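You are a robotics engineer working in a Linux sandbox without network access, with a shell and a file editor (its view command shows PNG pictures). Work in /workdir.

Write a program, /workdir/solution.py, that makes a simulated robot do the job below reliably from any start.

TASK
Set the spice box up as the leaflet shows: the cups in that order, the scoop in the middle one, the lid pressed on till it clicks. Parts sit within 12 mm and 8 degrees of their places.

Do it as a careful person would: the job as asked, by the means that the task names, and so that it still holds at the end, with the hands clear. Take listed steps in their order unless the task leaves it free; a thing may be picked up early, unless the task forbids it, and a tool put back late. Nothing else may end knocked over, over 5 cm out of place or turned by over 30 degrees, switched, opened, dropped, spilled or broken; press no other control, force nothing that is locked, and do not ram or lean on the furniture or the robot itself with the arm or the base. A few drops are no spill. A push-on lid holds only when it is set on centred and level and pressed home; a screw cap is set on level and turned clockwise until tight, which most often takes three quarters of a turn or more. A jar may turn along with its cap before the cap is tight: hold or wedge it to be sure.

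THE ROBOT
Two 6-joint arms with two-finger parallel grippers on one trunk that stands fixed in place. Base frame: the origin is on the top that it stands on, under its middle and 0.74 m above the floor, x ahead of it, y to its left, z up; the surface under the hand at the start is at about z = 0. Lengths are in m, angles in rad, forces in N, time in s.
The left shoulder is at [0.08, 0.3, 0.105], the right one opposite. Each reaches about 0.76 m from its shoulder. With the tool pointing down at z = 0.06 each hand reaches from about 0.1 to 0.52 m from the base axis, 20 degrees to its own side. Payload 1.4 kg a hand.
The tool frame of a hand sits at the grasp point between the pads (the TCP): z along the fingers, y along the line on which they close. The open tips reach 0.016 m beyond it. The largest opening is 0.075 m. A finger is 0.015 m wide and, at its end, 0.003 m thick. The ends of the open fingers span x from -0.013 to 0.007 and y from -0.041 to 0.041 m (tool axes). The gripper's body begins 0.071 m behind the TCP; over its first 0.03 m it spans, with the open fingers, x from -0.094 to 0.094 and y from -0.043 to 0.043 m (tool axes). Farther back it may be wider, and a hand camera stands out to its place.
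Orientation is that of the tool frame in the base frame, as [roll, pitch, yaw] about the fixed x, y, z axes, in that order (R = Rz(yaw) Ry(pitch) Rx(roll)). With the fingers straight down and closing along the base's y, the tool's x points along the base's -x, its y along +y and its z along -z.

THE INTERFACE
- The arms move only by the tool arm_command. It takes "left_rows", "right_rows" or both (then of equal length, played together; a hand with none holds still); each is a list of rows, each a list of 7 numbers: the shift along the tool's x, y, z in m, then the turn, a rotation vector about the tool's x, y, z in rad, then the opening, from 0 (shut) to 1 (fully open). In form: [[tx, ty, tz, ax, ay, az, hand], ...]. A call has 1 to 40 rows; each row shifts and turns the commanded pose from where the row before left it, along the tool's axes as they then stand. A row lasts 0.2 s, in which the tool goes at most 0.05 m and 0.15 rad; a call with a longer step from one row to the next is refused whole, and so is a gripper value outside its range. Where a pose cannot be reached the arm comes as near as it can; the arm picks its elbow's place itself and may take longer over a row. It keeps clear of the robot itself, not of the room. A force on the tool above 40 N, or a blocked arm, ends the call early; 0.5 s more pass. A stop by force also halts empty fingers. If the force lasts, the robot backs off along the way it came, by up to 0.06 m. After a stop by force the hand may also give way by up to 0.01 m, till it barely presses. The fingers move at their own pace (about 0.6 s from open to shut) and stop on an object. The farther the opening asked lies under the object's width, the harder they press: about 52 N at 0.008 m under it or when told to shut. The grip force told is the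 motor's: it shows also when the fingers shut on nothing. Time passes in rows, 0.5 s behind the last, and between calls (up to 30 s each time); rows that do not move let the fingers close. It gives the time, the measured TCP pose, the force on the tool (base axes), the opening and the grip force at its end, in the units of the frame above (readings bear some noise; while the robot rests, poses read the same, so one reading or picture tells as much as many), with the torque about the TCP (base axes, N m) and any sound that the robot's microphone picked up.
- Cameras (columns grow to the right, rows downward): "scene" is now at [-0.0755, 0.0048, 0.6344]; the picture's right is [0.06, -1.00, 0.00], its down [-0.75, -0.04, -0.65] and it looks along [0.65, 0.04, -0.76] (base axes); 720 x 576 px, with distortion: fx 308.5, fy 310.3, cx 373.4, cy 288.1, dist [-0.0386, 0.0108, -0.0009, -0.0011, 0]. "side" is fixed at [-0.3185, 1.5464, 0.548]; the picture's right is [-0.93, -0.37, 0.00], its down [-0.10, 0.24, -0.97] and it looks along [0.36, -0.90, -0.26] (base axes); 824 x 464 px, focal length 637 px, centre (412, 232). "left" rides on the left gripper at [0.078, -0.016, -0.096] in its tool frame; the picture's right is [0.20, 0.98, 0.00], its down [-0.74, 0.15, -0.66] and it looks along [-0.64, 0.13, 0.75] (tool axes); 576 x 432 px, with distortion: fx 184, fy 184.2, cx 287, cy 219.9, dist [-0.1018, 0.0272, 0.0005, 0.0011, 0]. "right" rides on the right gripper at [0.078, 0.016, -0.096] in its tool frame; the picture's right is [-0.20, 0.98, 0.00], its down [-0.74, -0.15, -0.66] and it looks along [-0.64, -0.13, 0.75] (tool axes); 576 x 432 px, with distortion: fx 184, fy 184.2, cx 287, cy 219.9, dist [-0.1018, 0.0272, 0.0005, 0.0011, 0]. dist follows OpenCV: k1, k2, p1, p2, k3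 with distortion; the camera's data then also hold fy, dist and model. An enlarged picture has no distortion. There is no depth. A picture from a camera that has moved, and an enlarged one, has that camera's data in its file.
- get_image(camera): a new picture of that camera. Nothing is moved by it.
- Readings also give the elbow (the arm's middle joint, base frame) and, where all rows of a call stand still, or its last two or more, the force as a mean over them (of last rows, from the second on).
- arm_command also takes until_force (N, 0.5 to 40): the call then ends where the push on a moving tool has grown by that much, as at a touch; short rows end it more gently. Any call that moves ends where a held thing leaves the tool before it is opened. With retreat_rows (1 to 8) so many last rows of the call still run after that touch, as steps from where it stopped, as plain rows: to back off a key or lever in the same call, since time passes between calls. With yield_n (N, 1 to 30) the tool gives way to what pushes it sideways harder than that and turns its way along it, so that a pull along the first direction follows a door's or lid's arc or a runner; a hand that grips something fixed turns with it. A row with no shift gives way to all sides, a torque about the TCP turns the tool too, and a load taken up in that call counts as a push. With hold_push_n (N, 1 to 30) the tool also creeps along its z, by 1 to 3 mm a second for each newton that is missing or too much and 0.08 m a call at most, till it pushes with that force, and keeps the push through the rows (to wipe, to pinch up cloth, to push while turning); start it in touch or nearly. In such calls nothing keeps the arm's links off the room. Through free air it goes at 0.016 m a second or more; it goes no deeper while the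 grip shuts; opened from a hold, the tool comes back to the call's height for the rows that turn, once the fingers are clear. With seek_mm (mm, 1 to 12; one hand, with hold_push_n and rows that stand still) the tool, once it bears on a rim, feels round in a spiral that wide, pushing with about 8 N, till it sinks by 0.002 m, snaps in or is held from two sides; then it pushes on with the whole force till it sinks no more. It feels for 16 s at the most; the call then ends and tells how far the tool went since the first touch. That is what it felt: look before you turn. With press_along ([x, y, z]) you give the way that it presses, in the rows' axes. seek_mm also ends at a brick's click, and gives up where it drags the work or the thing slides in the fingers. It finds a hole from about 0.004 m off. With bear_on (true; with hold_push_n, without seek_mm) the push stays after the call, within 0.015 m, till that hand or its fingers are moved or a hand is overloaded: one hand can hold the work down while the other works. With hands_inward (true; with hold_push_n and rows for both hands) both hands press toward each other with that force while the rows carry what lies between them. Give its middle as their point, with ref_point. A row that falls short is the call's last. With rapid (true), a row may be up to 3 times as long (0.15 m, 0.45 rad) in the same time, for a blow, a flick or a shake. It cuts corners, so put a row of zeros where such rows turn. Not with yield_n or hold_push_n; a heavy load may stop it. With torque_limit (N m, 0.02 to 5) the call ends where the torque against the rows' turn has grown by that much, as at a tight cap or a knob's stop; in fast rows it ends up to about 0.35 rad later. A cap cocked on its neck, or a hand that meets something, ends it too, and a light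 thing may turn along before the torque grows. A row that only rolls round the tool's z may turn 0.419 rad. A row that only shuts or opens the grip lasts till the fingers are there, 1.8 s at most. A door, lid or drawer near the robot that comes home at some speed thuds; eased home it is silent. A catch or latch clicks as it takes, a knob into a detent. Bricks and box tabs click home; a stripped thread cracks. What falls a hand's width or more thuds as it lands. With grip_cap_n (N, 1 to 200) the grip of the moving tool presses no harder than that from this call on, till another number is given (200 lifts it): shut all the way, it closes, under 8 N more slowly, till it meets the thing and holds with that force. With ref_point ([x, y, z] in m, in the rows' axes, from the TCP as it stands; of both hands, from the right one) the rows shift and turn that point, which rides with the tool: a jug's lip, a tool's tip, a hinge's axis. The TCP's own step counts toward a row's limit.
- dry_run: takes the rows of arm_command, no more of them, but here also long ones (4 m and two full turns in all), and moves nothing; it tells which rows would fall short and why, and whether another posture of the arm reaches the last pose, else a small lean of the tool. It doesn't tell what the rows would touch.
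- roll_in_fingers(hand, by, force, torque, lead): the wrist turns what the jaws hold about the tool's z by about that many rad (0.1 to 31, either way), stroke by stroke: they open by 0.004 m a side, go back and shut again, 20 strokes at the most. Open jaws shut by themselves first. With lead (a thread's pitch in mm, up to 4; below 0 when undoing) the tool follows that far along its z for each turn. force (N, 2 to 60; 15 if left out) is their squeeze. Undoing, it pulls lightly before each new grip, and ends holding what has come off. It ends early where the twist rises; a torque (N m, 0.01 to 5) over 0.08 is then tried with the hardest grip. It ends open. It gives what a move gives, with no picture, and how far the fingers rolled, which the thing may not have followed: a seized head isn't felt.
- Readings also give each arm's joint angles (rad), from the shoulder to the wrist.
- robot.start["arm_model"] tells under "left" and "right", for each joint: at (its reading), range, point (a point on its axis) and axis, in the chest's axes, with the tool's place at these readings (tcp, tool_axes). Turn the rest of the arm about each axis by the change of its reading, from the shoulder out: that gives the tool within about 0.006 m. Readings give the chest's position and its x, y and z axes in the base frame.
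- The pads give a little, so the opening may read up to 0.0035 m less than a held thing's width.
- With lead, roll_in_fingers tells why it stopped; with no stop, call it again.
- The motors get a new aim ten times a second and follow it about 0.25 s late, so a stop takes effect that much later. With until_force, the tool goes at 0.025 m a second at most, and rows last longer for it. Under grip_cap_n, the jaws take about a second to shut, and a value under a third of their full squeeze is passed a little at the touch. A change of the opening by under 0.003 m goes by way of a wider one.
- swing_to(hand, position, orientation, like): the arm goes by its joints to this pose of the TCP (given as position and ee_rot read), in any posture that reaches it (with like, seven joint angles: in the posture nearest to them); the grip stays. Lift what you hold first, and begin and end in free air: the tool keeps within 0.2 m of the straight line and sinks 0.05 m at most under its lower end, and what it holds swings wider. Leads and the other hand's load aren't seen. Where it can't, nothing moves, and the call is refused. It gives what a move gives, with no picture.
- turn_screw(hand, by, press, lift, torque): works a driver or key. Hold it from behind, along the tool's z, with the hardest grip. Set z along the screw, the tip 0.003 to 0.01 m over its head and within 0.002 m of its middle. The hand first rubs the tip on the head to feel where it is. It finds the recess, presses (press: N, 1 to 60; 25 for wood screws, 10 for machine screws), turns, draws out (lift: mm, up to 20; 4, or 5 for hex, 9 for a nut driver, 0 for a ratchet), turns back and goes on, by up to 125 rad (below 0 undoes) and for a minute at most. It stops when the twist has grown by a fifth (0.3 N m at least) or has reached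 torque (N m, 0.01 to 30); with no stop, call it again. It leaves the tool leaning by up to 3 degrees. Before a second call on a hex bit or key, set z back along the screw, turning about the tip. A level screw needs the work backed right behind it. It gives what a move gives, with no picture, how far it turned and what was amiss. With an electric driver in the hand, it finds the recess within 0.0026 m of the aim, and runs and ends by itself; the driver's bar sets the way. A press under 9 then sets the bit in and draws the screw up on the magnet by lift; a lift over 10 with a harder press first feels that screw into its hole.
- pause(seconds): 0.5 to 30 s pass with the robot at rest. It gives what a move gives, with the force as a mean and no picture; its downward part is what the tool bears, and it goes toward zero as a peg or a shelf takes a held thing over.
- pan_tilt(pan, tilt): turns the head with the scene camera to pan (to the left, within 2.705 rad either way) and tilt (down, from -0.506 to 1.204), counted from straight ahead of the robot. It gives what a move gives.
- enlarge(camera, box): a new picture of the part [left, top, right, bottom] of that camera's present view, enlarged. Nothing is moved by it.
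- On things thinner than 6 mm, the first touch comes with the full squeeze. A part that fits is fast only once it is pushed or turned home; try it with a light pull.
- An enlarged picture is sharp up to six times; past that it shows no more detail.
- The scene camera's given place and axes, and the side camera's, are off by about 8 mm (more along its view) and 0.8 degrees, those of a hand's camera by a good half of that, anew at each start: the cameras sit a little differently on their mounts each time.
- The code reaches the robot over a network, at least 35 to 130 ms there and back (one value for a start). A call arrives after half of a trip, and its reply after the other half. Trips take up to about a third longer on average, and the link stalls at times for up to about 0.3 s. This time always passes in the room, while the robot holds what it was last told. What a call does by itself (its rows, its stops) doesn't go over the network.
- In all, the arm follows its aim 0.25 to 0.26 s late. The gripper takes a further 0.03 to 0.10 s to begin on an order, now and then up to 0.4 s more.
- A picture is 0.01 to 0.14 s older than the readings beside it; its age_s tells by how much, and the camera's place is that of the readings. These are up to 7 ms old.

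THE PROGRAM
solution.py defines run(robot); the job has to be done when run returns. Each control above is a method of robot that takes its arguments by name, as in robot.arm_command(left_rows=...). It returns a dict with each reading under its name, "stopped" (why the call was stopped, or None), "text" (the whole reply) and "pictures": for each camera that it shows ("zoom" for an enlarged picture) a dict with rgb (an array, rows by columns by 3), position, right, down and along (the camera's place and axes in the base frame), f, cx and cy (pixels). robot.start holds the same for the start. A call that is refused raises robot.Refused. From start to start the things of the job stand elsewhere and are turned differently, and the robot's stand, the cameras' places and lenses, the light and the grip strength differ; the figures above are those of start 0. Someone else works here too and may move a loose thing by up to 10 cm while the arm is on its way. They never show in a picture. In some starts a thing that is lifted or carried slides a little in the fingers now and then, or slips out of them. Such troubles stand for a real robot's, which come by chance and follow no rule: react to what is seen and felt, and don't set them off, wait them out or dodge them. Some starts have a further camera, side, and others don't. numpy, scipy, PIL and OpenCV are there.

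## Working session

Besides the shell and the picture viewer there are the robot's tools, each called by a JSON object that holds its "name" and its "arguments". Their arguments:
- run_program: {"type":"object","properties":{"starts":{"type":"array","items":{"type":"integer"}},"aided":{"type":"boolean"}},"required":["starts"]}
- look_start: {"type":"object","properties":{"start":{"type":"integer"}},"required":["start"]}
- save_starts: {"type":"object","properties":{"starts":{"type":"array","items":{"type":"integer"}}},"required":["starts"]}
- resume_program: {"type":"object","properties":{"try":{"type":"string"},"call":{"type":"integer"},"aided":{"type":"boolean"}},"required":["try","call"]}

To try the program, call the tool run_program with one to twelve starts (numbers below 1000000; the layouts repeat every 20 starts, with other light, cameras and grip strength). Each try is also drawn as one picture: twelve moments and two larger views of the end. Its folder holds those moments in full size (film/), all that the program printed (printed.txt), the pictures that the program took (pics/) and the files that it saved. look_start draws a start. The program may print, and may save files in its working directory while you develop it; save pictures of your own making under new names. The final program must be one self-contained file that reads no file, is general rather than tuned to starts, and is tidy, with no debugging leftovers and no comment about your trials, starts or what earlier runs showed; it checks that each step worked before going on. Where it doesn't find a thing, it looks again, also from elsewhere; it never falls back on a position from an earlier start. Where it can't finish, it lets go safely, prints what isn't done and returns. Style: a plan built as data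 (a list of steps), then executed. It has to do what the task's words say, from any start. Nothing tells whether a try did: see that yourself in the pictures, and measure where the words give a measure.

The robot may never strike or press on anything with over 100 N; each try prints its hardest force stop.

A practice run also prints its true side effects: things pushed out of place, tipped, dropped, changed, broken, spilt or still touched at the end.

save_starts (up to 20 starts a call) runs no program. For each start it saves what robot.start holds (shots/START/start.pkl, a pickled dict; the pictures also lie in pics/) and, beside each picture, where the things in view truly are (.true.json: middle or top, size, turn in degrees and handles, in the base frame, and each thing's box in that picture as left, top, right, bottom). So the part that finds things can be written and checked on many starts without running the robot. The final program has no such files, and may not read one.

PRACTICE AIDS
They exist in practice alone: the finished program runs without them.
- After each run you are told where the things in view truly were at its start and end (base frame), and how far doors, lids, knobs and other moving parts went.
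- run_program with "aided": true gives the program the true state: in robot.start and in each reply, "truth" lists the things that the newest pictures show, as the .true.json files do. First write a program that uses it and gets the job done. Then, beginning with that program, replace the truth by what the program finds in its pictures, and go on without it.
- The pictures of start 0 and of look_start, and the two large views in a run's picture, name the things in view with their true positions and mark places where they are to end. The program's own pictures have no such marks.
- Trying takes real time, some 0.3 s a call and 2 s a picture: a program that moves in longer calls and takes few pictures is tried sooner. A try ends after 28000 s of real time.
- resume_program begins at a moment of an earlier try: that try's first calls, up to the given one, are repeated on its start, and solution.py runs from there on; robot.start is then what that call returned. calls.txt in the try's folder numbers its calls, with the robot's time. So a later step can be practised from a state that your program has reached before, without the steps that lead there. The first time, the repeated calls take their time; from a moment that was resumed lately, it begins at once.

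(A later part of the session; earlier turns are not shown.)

```bash
cd /workdir && wc -l src/*.py && cat build.sh && cat src/a_head.py
```

```text
  148 src/a_head.py
  196 src/b_view.py
  160 src/b_view_solids.py
  278 src/c_arm.py
  118 src/d_plan.py
   56 src/dev.py
  145 src/e_survey.py
  454 src/f_work.py
   20 src/x_collect.py
   30 src/x_look.py
   23 src/x_probe.py
   29 src/x_runup.py
 1657 total
#!/bin/bash
cd /workdir; cat src/[a-h]_*.py src/dev.py src/${1:-x_probe}.py > solution.py
"""Sets up the spice box as its leaflet shows: seven cups, the scoop, the lid.

The head camera finds the things.  Every grip and every placing is then steered
with the hand's camera, which measures the rims of cups and tin against the
fingertips, so that the errors of the arm's own readings drop out.
"""
import heapq
import itertools
import re
from collections import namedtuple

import cv2
import numpy as np
from scipy.optimize import linear_sum_assignment
from scipy.spatial.transform import Rotation

UP = np.array([0.0, 0.0, 1.0])
FINGERS_DOWN = np.diag([-1.0, 1.0, -1.0])

# The ring of cups as the leaflet shows it from above: clockwise from the far side.
MIDDLE = "turmeric"
RING = ["chilli", "coconut", "mustard", "pink salt", "cardamom", "cumin"]
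CUPS = [MIDDLE] + RING

# How the spices look (red, green, blue).
COLOURS = {"turmeric": (155, 107, 31), "chilli": (120, 38, 39), "coconut": (184, 177, 172), "mustard": (30, 32, 42),
           "pink salt": (160, 108, 118), "cardamom": (84, 112, 65), "cumin": (85, 66, 50)}

# The things (m).  A rim's radius is that of the middle of its top face.
RIM_WIDTH = 0.0015
CUP_RIM, CUP_RADIUS, CUP_HEIGHT, SPICE_DEPTH = 0.02725, 0.0278, 0.042, 0.011
TIN_RIM, TIN_INSIDE, TIN_HEIGHT, TIN_FLOOR = 0.0904, 0.0895, 0.05, 0.004
BOWL, BOWL_WALL, BOWL_DEPTH, SCOOP_HEIGHT = 0.012, 0.00105, 0.0083, 0.012
HANDLE_END, HANDLE_HALF, HANDLE_THICK = 0.0318, 0.00375, 0.002
KNOB, KNOB_BEVEL, KNOB_HEAD, KNOB_NECK, KNOB_HEIGHT = 0.0159, 0.002, 0.0158, 0.0116, 0.0252
LID_RADIUS, LID_HEIGHT, LID_PROUD = 0.096, 0.037, 0.028
TRAY_FLOOR = 0.004
RING_RADIUS = 0.0587

# The hand (m, rad, N).
FULL_GAP = 0.075
FINGERTIP = np.array([0.0, 0.0, 0.016])
CARRY_HEIGHT = 0.12
OPEN_GROUND = 0.44
RUN_UP = np.array([0.018, 0.014, 0.014, 0.03, 0.03, 0.03])
TOUCH = 12


class Trouble(Exception):
    """A step did not work out."""


# ---------------------------------------------------------------- geometry

def turn(vector):
    return cv2.Rodrigues(np.asarray(vector, float))[0]


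def turn_vector(matrix):
    return Rotation.from_matrix(matrix).as_rotvec()


def unit(vector):
    vector = np.asarray(vector, float)
    return vector / np.maximum(np.linalg.norm(vector, axis=-1, keepdims=True), 1e-12)


def length(vector):
    return float(np.linalg.norm(vector))


def wrap(angle):
    return (angle + np.pi) % (2 * np.pi) - np.pi


def heading(angle):
    return np.array([np.cos(angle), np.sin(angle), 0.0])


def bearing(vector):
    return float(np.arctan2(vector[1], vector[0]))


def at_height(point, z):
    return np.array([point[0], point[1], z])


def proper(matrix):
    u, _, vt = np.linalg.svd(matrix)
    return u @ vt


def align(a, b):
    """The least turn that takes direction a to direction b."""
    a, b = unit(a), unit(b)
    axis = np.cross(a, b)
    return turn(unit(axis) * np.arctan2(length(axis), a @ b))


def attitude(yaw, tilt, lean=0.0):
    """Tool axes: facing along yaw, the fingers tilted ahead about the line on which they close."""
    return turn([0, 0, yaw]) @ turn([0, -tilt, 0]) @ turn([lean, 0, 0]) @ FINGERS_DOWN


def attitude_angles(axes):
    yaw, pitch, lean = Rotation.from_matrix(axes @ FINGERS_DOWN).as_euler("ZYX")
    return yaw, -pitch, lean


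def circle(centre, normal, radius, count=96):
    """Points of a circle and its tangents there."""
    a = unit(np.cross([0, 1, 0], normal))
    b = np.cross(unit(normal), a)
    t = np.arange(count)[:, None] * 2 * np.pi / count
    return centre + radius * (np.cos(t) * a + np.sin(t) * b), np.cos(t) * b - np.sin(t) * a



class Solid(namedtuple("Solid", "centre axes seen", defaults=(np.eye(3), 0.0))):
    """A thing's pose: the middle of its top and its axes, with the share of its edges that a picture showed."""

    @property
    def normal(self):
        return self.axes[:, 2]

    @property
    def yaw(self):
        return bearing(self.axes[:, 0])

    @property
    def slant(self):
        return float(np.arccos(min(self.axes[2, 2], 1.0)))

    def at(self, point):
        return self.centre + point @ self.axes.T

    def own(self, point):
        return (point - self.centre) @ self.axes

    def carrying(self, other):
        """A pose that is given in this one's axes, in the axes that this one is given in."""
        return Solid(self.at(other.centre), self.axes @ other.axes, other.seen)

    def relative(self, other):
        return Solid(self.own(other.centre), self.axes.T @ other.axes, other.seen)

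    def upright(self):
        return self._replace(axes=turn(self.yaw * UP))
```

```bash
cd /workdir && cat src/b_view.py src/b_view_solids.py
```

```text
# ---------------------------------------------------------------- pictures

class View:
    """A picture with its camera's model; place and axes may be given in any frame."""

    def __init__(self, picture, place=None, axes=None):
        self.image = np.asarray(picture["rgb"], np.float32)
        self.size = np.array(self.image.shape[1::-1])
        self.focal = np.array([picture["f"], picture.get("fy", picture["f"])], float)
        self.middle = np.array([picture["cx"], picture["cy"]], float) - 0.5
        self.bend = np.array(picture.get("dist", np.zeros(5)), float)
        self.place = np.array(picture["position"], float) if place is None else place
        given = np.column_stack([picture["right"], picture["down"], picture["along"]])
        self.axes = proper(given) if axes is None else axes

    def _distortion(self, q):
        k1, k2, p1, p2, _ = self.bend
        x, y = q[..., 0], q[..., 1]
        r = np.minimum(x * x + y * y, 9.0)
        shift = np.stack([2 * p1 * x * y + p2 * (r + 2 * x * x), p1 * (r + 2 * y * y) + 2 * p2 * x * y], -1)
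        return (1 + k1 * r + k2 * r * r)[..., None], shift

    def pixel(self, points):
        local = (points - self.place) @ self.axes
        q = local[..., :2] / np.maximum(local[..., 2:], 1e-3)
        gain, shift = self._distortion(q)
        return (q * gain + shift) * self.focal + self.middle

    def ray(self, pixels):
        q = seen = (np.asarray(pixels, float) - self.middle) / self.focal
        for _ in range(15):
            gain, shift = self._distortion(q)
            q = (seen - shift) / gain
        return unit(np.concatenate([q, np.ones_like(q[..., :1])], -1)) @ self.axes.T

    def on_level(self, pixels, z):
        rays = self.ray(pixels)
        return self.place + rays * (z - self.place[2]) / rays[..., 2:]

    def shows(self, pixels, margin=2):
        return np.all((pixels >= margin) & (pixels <= self.size - 1 - margin), -1)

    def scale(self, point):
        """Pixels to the metre at a point."""
        across = unit(np.cross(point - self.place, self.axes[:, 1]))
        return 1e3 * length(self.pixel(point + 1e-3 * across) - self.pixel(point))

    def outline(self, points, tangents):
        """Pixels of a curve and the picture's normals to it."""
        pixels = self.pixel(points)
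        t = unit(self.pixel(points + 1e-4 * tangents) - pixels)
        return pixels, np.stack([-t[..., 1], t[..., 0]], -1)


def sample(image, pixels):
    pixels = np.asarray(pixels, np.float32)
    if pixels.ndim == 2:
        return sample(image, pixels[None])[0]
    if len(pixels) > 20000:
        return np.concatenate([sample(image, part) for part in np.array_split(pixels, 2)])
    return cv2.remap(image, pixels[..., 0], pixels[..., 1], cv2.INTER_LINEAR, borderMode=cv2.BORDER_REPLICATE)


def blur(image, sigma):
    return cv2.GaussianBlur(image, (0, 0), max(sigma, 0.5))


class Steps:
    """Responds to edges at which a one-channel image rises along the normal."""

    def __init__(self, image, width):
        self.width = width
        self.image = blur(image, 0.3 * width)

    def __call__(self, pixels, normals):
        side = 0.5 * self.width * normals
        return sample(self.image, pixels + side) - sample(self.image, pixels - side)


class Edges:
    """Responds to any change of colour along the normal."""

    def __init__(self, image, width):
        self.width = width
        image = blur(image, 0.25 * np.median(width))
        self.slopes = [cv2.Sobel(image, cv2.CV_32F, *order, scale=0.25) for order in ((1, 0), (0, 1))]

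    def __call__(self, pixels, normals):
        normals = np.float32(normals)
        slope = sample(self.slopes[0], pixels) * normals[:, :1] + sample(self.slopes[1], pixels) * normals[:, 1:]
        return np.sqrt(np.einsum("...i,...i", slope, slope))


class Rims:
    """Responds to a mirroring rim: a thin bright line from afar, the innermost band of any shade from close by."""

    def __init__(self, image, width):
        self.wide = width > 2.6
        self.width = np.maximum(width, 1.8)
        self.edges = Edges(image, 0.5 * self.width)
        self.whiteness = blur(image.min(axis=2), 0.5)

    def __call__(self, pixels, normals):
        side = 0.5 * self.width[:, None] * normals
        outer, middle, inner, within = (self.edges(pixels + k * side, normals) for k in (1, 0, -1, -3))
        left, line, right = (sample(self.whiteness, pixels + k * side) for k in (2.4, 0, -2.4))
        return np.where(self.wide, 1.5 * (np.sqrt(outer * inner) - middle) - within, line - np.maximum(left, right))


def best_shift(detector, pixels, normals, reach):
    """The shift within reach (pixels) that lays a curve best on the detector's marks, and its score."""
    pace = max(1.0, 0.6 * np.median(detector.width), reach / 30)
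    shifts = np.stack(np.meshgrid(ticks(reach, pace), ticks(reach, pace)), -1).reshape(-1, 1, 2)
    scores = np.sqrt(np.clip(detector(shifts + pixels, normals), 0, 20)).mean(1)
    return shifts[np.argmax(scores), 0], scores.max()


def nearest_marks(detector, pixels, normals, reach):
    """For each point of a curve: how far along the normal the best mark lies, and its strength."""
    steps = ticks(reach + 0.125, 0.125)[:, None]
    response = detector(pixels + (steps * detector.width)[..., None] * normals, normals)
    best = np.argmax((response * (1 - 0.5 * (steps / reach) ** 2))[1:-1], 0) + 1
    a, b, c = (response[best + k, np.arange(len(best))] for k in (-1, 0, 1))
    return (steps[best, 0] + np.clip((a - c) / (2 * np.minimum(a - 2 * b + c, -1e-6)), -0.5, 0.5) / 8) * detector.width, b


def fit_curve(view, detector, model, guess, spread, prior=None, reaches=(3, 2, 1, 1), faint=4.0):
    """Fits model(x) -> (points, tangents) to a picture.  Gives x and which points were seen."""
    x, spread = np.array(guess, float), np.array(spread, float)
    prior = x.copy() if prior is None else np.array(prior, float)
    for reach in reaches:
        pixels, normals = view.outline(*model(x))
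        offsets, strength = nearest_marks(detector, pixels, normals, reach)
        marks = pixels + offsets[:, None] * normals
        trust = np.clip((strength / faint - 1) / 4, 0, 1) * view.shows(marks)
        slopes = np.stack([((view.pixel(model(x + 1e-3 * d)[0]) - pixels) * normals).sum(1) * 1e3
                           for d in np.diag(spread)], 1)
        for stage in range(7):
            miss = ((marks - view.pixel(model(x)[0])) * normals).sum(1)
            cut = max(reach * (0.9 - 0.1 * stage), 0.4) * detector.width
            weights = trust * np.maximum(1 - (miss / cut) ** 2, 0) ** 2 * 4 / cut ** 2
            normal = slopes.T @ (slopes * weights[:, None]) + np.eye(len(x))
            x = x + spread * np.linalg.solve(normal, slopes.T @ (weights * miss) - (x - prior) / spread)
    return x, (trust > 0.1) & (np.abs(miss) < np.maximum(0.25 * detector.width, 1.0))


def ticks(reach, pace):
    count = int(reach / pace + 0.5)
    return np.arange(-count, count + 1) * reach / max(count, 1)


def peaks(points, scores, apart, count):
    """The indices of the best points that lie apart from each other."""
    chosen, scores = [], np.array(scores, float)
    while len(chosen) < count and np.isfinite(scores.max()):
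        chosen.append(int(np.argmax(scores)))
        scores[np.linalg.norm(points - points[chosen[-1]], axis=1) < apart] = -np.inf
    return chosen


def find_ring(view, guess, radius, search, depth, slant, cups=(), trust=0.02):
    """Looks for a rim within search (m) across, depth (m) along its axis and slant (rad) of the guess.

    The rims of cups, given by their offsets, are fitted along with it.  With a
    small trust (m) the rim stays near the guessed depth unless the picture says otherwise.
    """
    rims = [(np.zeros(3), radius, 96)] + [(offset, CUP_RIM, 48) for offset in cups]
    points, tangents = (np.vstack(part) for part in zip(*(circle(c, UP, r, n) for c, r, n in rims)))
    frame = guess.axes

    def model(x, every=1):
        axes = frame @ turn(x[3:])
        return guess.at(x[:3]) + points[::every] @ axes.T, tangents[::every] @ axes.T

    curve, along = model(np.zeros(6))
    pixels, normals = view.outline(curve, along)
    beside = view.pixel(curve + RIM_WIDTH * np.cross(along, guess.normal))
    widths = np.clip(np.abs(((beside - pixels) * normals).sum(1)), 0, 16)
    pace = max(0.0015, search / 10)
    rough = Edges(view.image, np.clip(1.2 * np.median(widths) * pace / RIM_WIDTH, 3, 16))
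    sight = frame.T @ (guess.centre - view.place)
    steps = ticks(depth, 0.6 * pace * abs(sight[2]) / radius)
    shifts = np.array([[x, y, 0] + far * sight / sight[2] for far in steps
                       for x in ticks(search, pace) for y in ticks(search, pace)])
    seeds, scores = [], []
    for a, b in itertools.product(ticks(slant, 1.5 * pace / radius), repeat=2):
        trial = view.pixel(model(np.array([0, 0, 0, a, b, 0]), 2)[0] + (shifts @ frame.T)[:, None])
        scores.append((np.sqrt(np.minimum(rough(trial, normals[::2]), 20)) * view.shows(trial)).mean(1))
        seeds.append(np.hstack([shifts, np.tile([a, b, 0], (len(shifts), 1))]))
    seeds, detector, fits = np.vstack(seeds), Rims(view.image, widths), []
    for index in peaks(seeds * [1, 1, 1, radius, radius, 0], np.hstack(scores), 2 * pace, 6 if search > 0.015 else 3):
        spread = [0.02, 0.02, trust, slant, slant, 0.05 if len(cups) else 1e-6]
        fits.append(fit_curve(view, detector, model, seeds[index], spread, np.zeros(6), (4, 3, 2, 1, 1)))
    x, seen = max(fits, key=lambda fit: fit[1].sum())
    return Solid(guess.at(x[:3]), frame @ turn(x[3:]), seen.sum() / 96)


def hoop(radius, z, count=40):
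    """An upright circle, with tangents that run anticlockwise."""
    return circle(z * UP, UP, radius, count)


def stroke(a, b, count):
    return np.linspace(a, b, count + 2)[1:-1], np.tile(unit(np.subtract(b, a)), (count, 1))


def flanks(eye, radius, top, bottom, count):
    """The two straight edges of an upright cylinder."""
    spread = np.arccos(min(radius / max(length(eye[:2]), 1e-6), 1.0))
    return [stroke(*(radius * heading(bearing(eye) + side * spread) + z * UP for z in (top, bottom)[::side]), count)
            for side in (-1, 1)]


def passing(eye, points, z):
    """Where the lines of sight to the points pass a height."""
    return points + (eye - points) * (z - points[:, 2:]) / (eye[2] - points[:, 2:])


def radial(points):
    return np.linalg.norm(points[..., :2], axis=-1)


def only(curve, keep):
    return curve[0][keep], curve[1][keep]


def joined(curves):
    return tuple(np.vstack(part) for part in zip(*curves))


def scoop_edges(eye):
    """The edges of the scoop that show from a point.  Its x runs along the handle, its z out of the bowl."""
    def in_sight(points):
        x, y, _ = passing(eye, points, 0.0).T
        return (x < 0) | (x > HANDLE_END) | (np.abs(y) > HANDLE_HALF + 0.0005)
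    outer, floor, foot = hoop(BOWL, 0.0), hoop(BOWL - BOWL_WALL, -BOWL_DEPTH), hoop(BOWL, -SCOOP_HEIGHT)
    curves = [hoop(BOWL - BOWL_WALL, 0.0), only(outer, in_sight(outer[0]))]
    if eye[2] > 0:
        curves.append(only(floor, radial(passing(eye, floor[0], 0.0)) < BOWL - 2 * BOWL_WALL))
        curves.append(only(foot, (((eye - foot[0]) * foot[0])[:, :2].sum(1) > 0) & in_sight(foot[0])
                           & (radial(passing(eye, foot[0], 0.0)) > BOWL + BOWL_WALL)))
    corners = np.array([[BOWL, -1, 0], [HANDLE_END, -1, 0], [HANDLE_END, 1, 0], [BOWL, 1, 0]]) * [1, HANDLE_HALF, 1]
    for a, b, count in zip(corners, corners[1:], (16, 8, 16)):
        under = HANDLE_THICK * (np.cross(b - a, UP) @ (eye - a) > 0) * UP
        curves.append(stroke(a - under, b - under, count))
    return joined(curves)


def knob_edges(eye):
    """The outline of the lid's knob from a point; its top is at the origin."""
    top, upper = hoop(KNOB - KNOB_BEVEL, 0.0), hoop(KNOB, -KNOB_BEVEL)
    lower, neck = hoop(KNOB, -KNOB_HEAD), hoop(KNOB_NECK, -KNOB_HEIGHT)
    facing = [((eye - points) * points)[:, :2].sum(1) > 0 for points, _ in (upper, lower)]
    over = radial(passing(eye, top[0], -KNOB_BEVEL))
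    curves = [only(top, (over > KNOB) & ~facing[0]), only(upper, (over < KNOB) & ~facing[0]),
              only(lower, facing[1] & (radial(passing(eye, lower[0], -KNOB_HEIGHT)) > KNOB_NECK + 0.001)),
              only(neck, facing[1] & (radial(passing(eye, neck[0], -KNOB_HEAD)) > KNOB + 0.0005))]
    return joined(curves + flanks(eye, KNOB, -KNOB_BEVEL, -KNOB_HEAD, 5))


def fit_solid(view, detector, edges, guess, spread, reaches):
    """Fits the edges of a rigid thing to a picture; spread is how far it may lie from the guess (m and rad)."""
    def moved(x):
        return guess.carrying(Solid(x[:3], turn(x[3:])))

    def model(x):
        pose = moved(x)
        return pose.at(points), tangents @ pose.axes.T

    x = np.zeros(6)
    for stage in (reaches, (1, 1)):
        points, tangents = edges(moved(x).own(view.place))
        x, seen = fit_curve(view, detector, model, x, spread, np.zeros(6), stage)
    response = detector(*view.outline(*model(x)))
    return moved(x)._replace(seen=(seen * np.sqrt(np.clip(response / 25, 0, 1))).mean())


def slid(view, pose, shift):
    """A pose moved across the line of sight by so many pixels."""
    return pose._replace(centre=view.place + view.ray(view.pixel(pose.centre) + shift) * length(pose.centre - view.place))


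def goldness(image):
    gold = (image[..., :2].min(-1) - image[..., 2]) / (image.max(-1) + 12)
    return np.clip((gold - 0.17) / 0.12, 0, 1)


def scoop_seeds(view, guess, search):
    """Poses in which the scoop would cover what is golden within search (m) of a point."""
    scale, slants = view.scale(guess), np.radians([-60, -40, -20, 0, 20, 40, 60])
    gold = blur(goldness(view.image), 0.0007 * scale)
    inside = np.vstack([hoop(0.009, 0.0, 10)[0], hoop(0.004, 0.0, 4)[0],
                        stroke([BOWL, 0, 0], [HANDLE_END, 0, 0], 8)[0]])
    outside = np.vstack([only(hoop(BOWL + 0.003, 0.0, 14), hoop(1, 0, 14)[0][:, 0] < 0.7)[0], [[HANDLE_END + 0.003, 0, 0]]]
                        + [stroke([0.016, y, 0], [HANDLE_END, y, 0], 4)[0] for y in (-0.0075, 0.0075)])
    cells = guess + np.array([[x, y, 0] for x in ticks(search, 0.002) for y in ticks(search, 0.002)])
    bowls = sample(blur(gold, 0.005 * scale), view.pixel(cells))
    cells = cells[bowls >= 0.75 * bowls.max()]
    cells = cells[::len(cells) // 150 + 1]
    attitudes = Rotation.from_euler("ZYX", list(itertools.product(ticks(np.pi, 0.17)[1:], slants[1:-1], slants))).as_matrix()
    points = np.einsum("aij,pj->api", attitudes, np.vstack([inside, outside]))
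    values = np.array([sample(gold, view.pixel(cell + points)) for cell in cells])
    scores = values[..., :len(inside)].mean(-1) - values[..., len(inside):].mean(-1)
    scores += 0.05 * attitudes[:, 2, 2] - (attitudes[:, :, 2] @ unit(view.place - guess) < 0.2)
    seeds = np.hstack([cells[scores.argmax(0)], 0.012 * attitudes[:, :, 2], 0.012 * attitudes[:, :, 0]])
    level = np.where(attitudes[:, 2, 2] > 0.99, scores.max(0), -np.inf)
    chosen = peaks(seeds, scores.max(0), 0.005, 16) + peaks(seeds, level, 0.001, 4)
    return [Solid(seeds[i, :3], attitudes[i]) for i in chosen]


def find_scoop(view, guess, search, slant):
    """Looks for the scoop within search (m) and slant (rad) of a guess."""
    scale = view.scale(guess.centre)
    detector = Edges(view.image, max(0.0006 * scale, 1.8))

    def best_of(starts, reaches):
        fits = [fit_solid(view, detector, scoop_edges, start, [0.01] * 3 + [0.3] * 3, reaches) for start in starts]
        return max((fit if fit.normal @ guess.normal > np.cos(slant + 0.1) and fit.normal @ (view.place - fit.centre) > 0
                    else fit._replace(seen=0.0) for fit in fits), key=lambda fit: fit.seen)

    points, tangents = scoop_edges(guess.own(view.place))
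    outline = view.outline(guess.at(points), tangents @ guess.axes.T)
    starts = [slid(view, guess, best_shift(Edges(view.image, 0.002 * scale), *outline, search * scale)[0])]
    starts += scoop_seeds(view, guess.centre, search) if slant > 0.5 else [guess]
    best = best_of([start._replace(centre=start.centre + far * (start.centre - view.place))
                    for start in starts for far in (-0.07, 0.0, 0.05)], (4, 3, 2, 1))
    for _ in range(4):
        sight = best.centre - view.place
        mirrored = (np.eye(3) - 2 * np.outer(unit(sight), unit(sight))) @ best.axes * [1, 1, -1]
        nudges = [np.zeros(3)] + [0.2 * sign * axis for sign in (-1, 1) for axis in np.eye(3)[:2]]
        better = best_of([Solid(best.centre + far * sight, axes @ turn(nudge))
                          for far in (-0.08, 0, 0.08) for nudge in nudges for axes in (best.axes, mirrored)], (2, 1.5, 1))
        if better.seen <= best.seen:
            break
        best = better
    return best


def find_knob(view, guess, search, slant):
    """Looks for the lid's dark knob within search (m) and slant (rad) of a guess."""
    scale = view.scale(guess.centre)
    detector = Steps(60 * np.log(view.image.sum(-1) + 30), max(0.0006 * scale, 1.8))
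    rough = Steps(detector.image, 0.002 * scale)
    points, tangents = knob_edges(guess.own(view.place))
    fits = []
    for far in (-0.1, 0, 0.1):
        start = guess._replace(centre=guess.centre + far * (guess.centre - view.place))
        shift, _ = best_shift(rough, *view.outline(start.at(points), tangents @ guess.axes.T), search * scale)
        fits.append(fit_solid(view, detector, knob_edges, slid(view, start, shift), [0.01] * 3 + [slant, slant, 1e-6],
                              (5, 4, 3, 2, 1)))
    return max(fits, key=lambda fit: fit.seen)


def find_cup(view, guess, search, slant):
    return find_ring(view, guess, CUP_RIM, search, 0.7 * search, slant)
```

```bash
cd /workdir && cat src/c_arm.py
```

```text
# ---------------------------------------------------------------- the arms

class Chain:
    """The kinematics of one arm."""
    JOINTS = [0, 1, 3, 4, 5, 6]

    def __init__(self, model, chest):
        self.home = np.array(model["at"])[self.JOINTS]
        self.limits = np.array(model["range"])[self.JOINTS] + [0.025, -0.025]
        self.limits[2, 0] = 0.45
        self.points = np.array(model["point"])[self.JOINTS] + chest
        self.spins = unit(np.array(model["axis"])[self.JOINTS])
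        self.tool = np.array(model["tcp"]) + chest, proper(np.array(model["tool_axes"]).T)
        self.foot = at_height(self.points[0], 0.0)

    def forward(self, joints):
        axes, shift = np.eye(3), np.zeros(3)
        spins, points = np.empty((6, 3)), np.empty((6, 3))
        for i in range(6):
            spins[i], points[i] = axes @ self.spins[i], axes @ self.points[i] + shift
            step = turn(spins[i] * (joints[i] - self.home[i]))
            axes, shift = step @ axes, step @ (shift - points[i]) + points[i]
        place = axes @ self.tool[0] + shift
        return place, axes @ self.tool[1], np.vstack([np.cross(spins, place - points).T, spins.T])

    def solve(self, place, axes):
        """The joints for the nearest pose that the arm reaches; the attitude gives way before the place."""
        azimuth = bearing(place - self.foot)
        joints = self.home.copy()
        joints[0] = azimuth * self.spins[0, 2]
        joints[5] = wrap(attitude_angles(axes)[0] - azimuth) * self.spins[5, 2]
        joints = np.clip(joints, *self.limits.T)
        weights = np.array([1, 1, 1, 0.02, 0.02, 0.02])
        for _ in range(40):
            here, held, slopes = self.forward(joints)
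            miss = np.r_[place - here, cv2.Rodrigues(axes @ held.T)[0].ravel()] * weights
            slopes = slopes * weights[:, None]
            for _ in range(3):
                step = np.linalg.solve(slopes.T @ slopes + 2e-6 * np.eye(6), slopes.T @ miss)
                stuck = np.abs(np.clip(joints + step, *self.limits.T) - joints) < 1e-9
                if not slopes[:, stuck].any():
                    break
                slopes[:, stuck] = 0
            if np.abs(step).max() < 2e-4:
                break
            joints = np.clip(joints + step * min(1, 0.4 / np.abs(step).max()), *self.limits.T)
        return joints

    def nearest(self, place, axes):
        return self.forward(self.solve(place, axes))[:2]

    def shortfall(self, place, axes):
        """By how much (rad) the attitude must give way; a place out of reach counts as much more."""
        here, held = self.nearest(place, axes)
        return length(turn_vector(held @ axes.T)) + 30 * length(here - place)

    def influence(self, joints):
        """How the arm's errors shift and turn the tool: each joint's offset, the sag of three, and what is left."""
        here, home = (np.hstack([slopes, slopes[:, 1:4] * slopes[2, 1:4]])
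                      for slopes in (self.forward(joints)[2], self.forward(self.home)[2]))
        here[:3] -= home[:3]
        return np.hstack([here, np.eye(6)[:, :5]])


def finger_edges(gap):
    """The outer edges and tips of both fingers as the hand's camera sees them, in tool axes."""
    lines = [([7, 1.9, 10.8], [7, 5.9, -12.9], 12), ([7, 5.9, -13.9], [7, 16.0, -38.7], 10),
             ([7, 0.2, 12.3], [7, 1.0, 12.3], 4)]
    points, tangents = [], []
    for side, (a, b, count) in itertools.product((-1, 1), lines):
        points.append((np.linspace(a, b, count) * 1e-3 + [0, gap / 2, 0]) * [1, side, 1])
        tangents.append(np.tile(unit(np.subtract(b, a)) * [side, 1, side], (count, 1)))
    return np.vstack(points), np.vstack(tangents)


class Arm:
    """One arm with its gripper and its camera.

    The readings are off by centimetres and degrees.  A Kalman filter learns their errors from
    the rims that the camera measures: tool is its pose in the room's frame, aim in that of the readings.
    """
    ERRORS = np.array([0.015, 0.03, 0.03, 0.05, 0.03, 0.03] + [0.05] * 3 + [0.01, 0.01, 0.003] + [0.005] * 2)
    DRIFT = np.array([0.0] * 9 + [0.001] * 3 + [0.008] * 2)

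    def __init__(self, robot, side):
        self.robot, self.side = robot, side
        self.chain = Chain(robot.start["arm_model"][side], np.array(robot.start["chest position"]))
        self.foot = self.chain.foot
        self.errors, self.doubt, self.levelled = np.zeros(len(self.ERRORS)), np.diag(self.ERRORS ** 2), False
        self.note(robot.start)
        self.aim = place, axes = self.read_pose
        self.opening = 1.0
        self.lens = robot.start["pictures"][side]
        seen = View(self.lens)
        self.eye = axes.T @ (seen.place - place), axes.T @ seen.axes

    def note(self, reading):
        self.reading, self.gap = reading, reading[self.side + "_grip_width"]
        self.force = np.array(reading[self.side + "_ft_force"])
        self.joints = np.array(reading[self.side + "_joint angles"])[Chain.JOINTS]
        self.read_pose = place, axes = (np.array(reading[self.side + "_position"]),
                                        Rotation.from_euler("xyz", reading[self.side + "_ee_rot"]).as_matrix())
        error = self.chain.influence(self.joints) @ self.errors
        self.tool = Solid(place + error[:3], turn(error[3:]) @ axes)

    def as_read(self, place, axes):
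        """What the readings show when the tool is at a pose."""
        read = place, axes
        for _ in range(2):
            error = self.chain.influence(self.chain.solve(*read)) @ self.errors
            read = place - error[:3], turn(-error[3:]) @ axes
        return read

    def learn(self, found, known):
        """Learns from a level thing that was just measured, and whose place is known.  Gives it as it lies then."""
        seen, miss = self.tool.relative(found), known - found.centre
        slopes = self.chain.influence(self.joints)
        slopes = np.vstack([slopes[:3] + np.cross(slopes[3:].T, found.centre - self.tool.centre).T, slopes[3:5]])
        self.doubt = self.doubt + np.diag(self.DRIFT ** 2)
        across = max(0.004, 0.3 * length(miss[:2]))
        noise = np.diag(np.array([across, across, 0.002, 0.002, 0.002]) ** 2)
        gain = self.doubt @ slopes.T @ np.linalg.inv(slopes @ self.doubt @ slopes.T + noise)
        self.errors = self.errors + gain @ np.r_[miss, np.cross(found.normal, UP)[:2]]
        self.doubt = self.doubt - gain @ slopes @ self.doubt
        self.levelled = True
        self.note(self.reading)
        return self.tool.carrying(seen)

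    def rows(self, poses):
        rows, start = [], self.aim
        for place, axes in poses:
            rows.append([*(start[1].T @ (place - start[0])), *turn_vector(start[1].T @ axes), self.opening])
            start = place, axes
        return [[float(value) for value in row] for row in rows]

    def command(self, rows, **options):
        self.note(self.robot.arm_command(**{self.side + "_rows": rows}, **options))
        stopped = self.reading["stopped"]
        if stopped:
            self.aim = self.read_pose
        return stopped

    def follow(self, poses, pace, **options):
        """Moves the aim through the poses, by pace (m) a row at most.  Gives the reason if it was stopped."""
        steps, last = [], self.aim
        for place, axes in (self.chain.nearest(*pose) for pose in poses):
            swing = turn_vector(axes @ last[1].T)
            count = int(max(length(place - last[0]) / pace, length(swing) / 0.14)) + 1
            steps += [(last[0] + (place - last[0]) * k / count, turn(swing * k / count) @ last[1])
                      for k in range(1, count + 1)]
            last = place, axes
        for first in range(0, len(steps), 40):
            batch = steps[first:first + 40]
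            stopped = self.command(self.rows(batch), **options)
            if stopped:
                return stopped
            self.aim = batch[-1]
            if length(self.aim[0] - self.read_pose[0]) > 0.03:
                self.aim = self.read_pose
                return "the arm fell short"
        return None

    def shift(self, vector, pace=0.015, **options):
        return self.follow([(self.aim[0] + vector, self.aim[1])], pace, **options)

    def corrected(self, point, goal, axes):
        """The aim that brings a point of the tool to its goal, if the arm trails it as it does now."""
        wanted, (place, held) = self.as_read(goal - axes @ point, axes), self.read_pose
        place, axes = self.aim[0] + wanted[0] - place, wanted[1] @ held.T @ self.aim[1]
        reached = self.chain.nearest(place, axes)[1]
        return place + (axes - reached) @ point, reached

    def approach(self, point, goal, axes):
        """Brings a point of the tool to its goal with a run-up, so that friction and play always lie the same way."""
        aim = self.corrected(point, goal, axes)
        joints = self.chain.solve(*aim)
        way = np.ones(6)
        way[1:4] = np.sign(np.linalg.solve(self.chain.forward(joints)[2], [0, 0, -1, 0, 0, 0]))[1:4]
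        before = self.chain.forward(joints - way * RUN_UP)[:2]
        return self.follow([before, before, aim], 0.012)

    def lower(self, point, goal, axes):
        """Lowers a point of the tool to its goal, or till it bears on something.  Gives by how much it stays short."""
        short = (self.tool.at(point) - goal)[2]
        for _ in range(3):
            before = short
            stopped = self.follow([self.corrected(point, goal, axes)], 0.012, until_force=TOUCH)
            short = (self.tool.at(point) - goal)[2]
            if short < 0.0015 or before - short < 0.002 or stopped and "force" not in stopped:
                break
        return short

    def arc(self, start, end):
        """Poses from start to end that swing round the arm's foot, but no farther ahead than the two."""
        def polar(place, axes):
            out = place - self.foot
            yaw, tilt, lean = attitude_angles(axes)
            return np.array([bearing(out), length(out[:2]), out[2], wrap(yaw - bearing(out)), tilt, lean])
        a, b = polar(*start), polar(*end)
        change = b - a
        way = length([change[0] * max(a[1], b[1]), change[1], change[2]])
        count = int(max(way / 0.03, length([change[0] + change[3], change[4], change[5]]) / 0.125)) + 1
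        ahead = max(start[0][0], end[0][0], self.foot[0] + 0.27) - self.foot[0]
        poses = []
        for azimuth, radius, z, roll, tilt, lean in np.linspace(a, b, count + 1)[1:]:
            radius = min(radius, ahead / max(np.cos(azimuth), 1e-3))
            poses.append((self.foot + heading(azimuth) * radius + z * UP, attitude(azimuth + roll, tilt, lean)))
        return poses

    def route(self, place, axes):
        """The way to a pose: out of the far side and away from the foot first, into them last."""
        def gate(place, axes):
            out = at_height(place - self.foot, 0.0)
            share = min(1.0, (OPEN_GROUND - self.foot[0]) / max(out[0], 1e-3))
            return place + out * (max(share, 0.2 / length(out)) - 1), axes
        end = self.as_read(place, axes)
        stops = [self.aim, end]
        if abs(bearing(place - self.foot) - bearing(self.aim[0] - self.foot)) > 0.15:
            stops[1:1] = gate(*self.aim), gate(*end)
        return [pose for a, b in zip(stops, stops[1:]) for pose in self.arc(a, b)]

    def travel(self, place, axes, pace=0.04):
        return self.follow(self.route(place, axes), pace)

    def is_clear(self, place, axes):
        """Whether the arm can go down to a pose without meeting the robot."""
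        poses = self.route(at_height(place, CARRY_HEIGHT), axes)[::-3][::-1] + [self.as_read(place, axes)]
        rows = self.rows([self.chain.nearest(*pose) for pose in poses])
        report = self.robot.dry_run(**{self.side + "_rows": rows}).get(self.side + " hand would fall short", "")
        return str(len(rows)) not in re.findall(r"\d+", report.split("(")[0])

    def set_gap(self, gap, **options):
        self.opening = float(np.clip(gap / FULL_GAP, 0, 1))
        return self.command([[0, 0, 0, 0, 0, 0, self.opening]], **options)

    def placed(self, picture):
        return View(picture, self.tool.at(self.eye[0]), self.tool.axes @ self.eye[1])

    def enlarge(self, box):
        return self.robot.enlarge(camera=self.side, box=box)["pictures"]["zoom"]

    def look(self, centre, radius):
        """A picture from the hand that shows a level disc."""
        return self.placed(self.enlarge(box_around(self.placed(self.lens), circle(centre, UP, radius)[0], 4)))

    def calibrate(self):
        """Finds where the camera sits against the fingers, from their outline open and shut."""
        views, edges = [], []
        box = box_around(self.placed(self.lens), self.tool.at(finger_edges(FULL_GAP)[0]), 14)
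        for gap in (0.0, FULL_GAP):
            self.set_gap(gap)
            views.append(View(self.enlarge(box), *self.eye))
            edges.append(finger_edges(self.gap))
        view = views[1]
        detector = Steps(np.linalg.norm(view.image - views[0].image, axis=2), 3.0)
        points, tangents = (np.vstack(part) for part in zip(*edges))
        trials = []
        for far in np.arange(-0.015, 0.0151, 0.003):
            along = far * unit(-view.place)
            shift, score = best_shift(detector, *view.outline(points + along, tangents), 45)
            moved = view.place + view.ray(view.pixel(along) + shift) * length(along - view.place)
            trials.append((score, np.r_[moved, 0, 0, 0]))
        x, seen = fit_curve(view, detector, lambda x: (points @ turn(x[3:]).T + x[:3], tangents),
                            max(trials, key=lambda t: t[0])[1], [0.01] * 3 + [0.005] * 3)
        log("calibrate", self.side, x * 1000, seen.mean())
        if seen.mean() > 0.6:
            self.eye = turn(-x[3:]) @ (self.eye[0] - x[:3]), turn(-x[3:]) @ self.eye[1]
        return seen.mean() > 0.6


def box_around(view, points, margin):
    """A box in the picture, of the picture's own shape, that holds the points."""
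    pixels = view.pixel(points)
    low, high = pixels.min(0) - margin, pixels.max(0) + margin
    size = view.size * np.clip(max((high - low) / view.size), 0.12, 1.0)
    corner = np.clip((low + high - size) / 2, 0, view.size - size)
    return [int(value) for value in (*corner, *(corner + size))]
```

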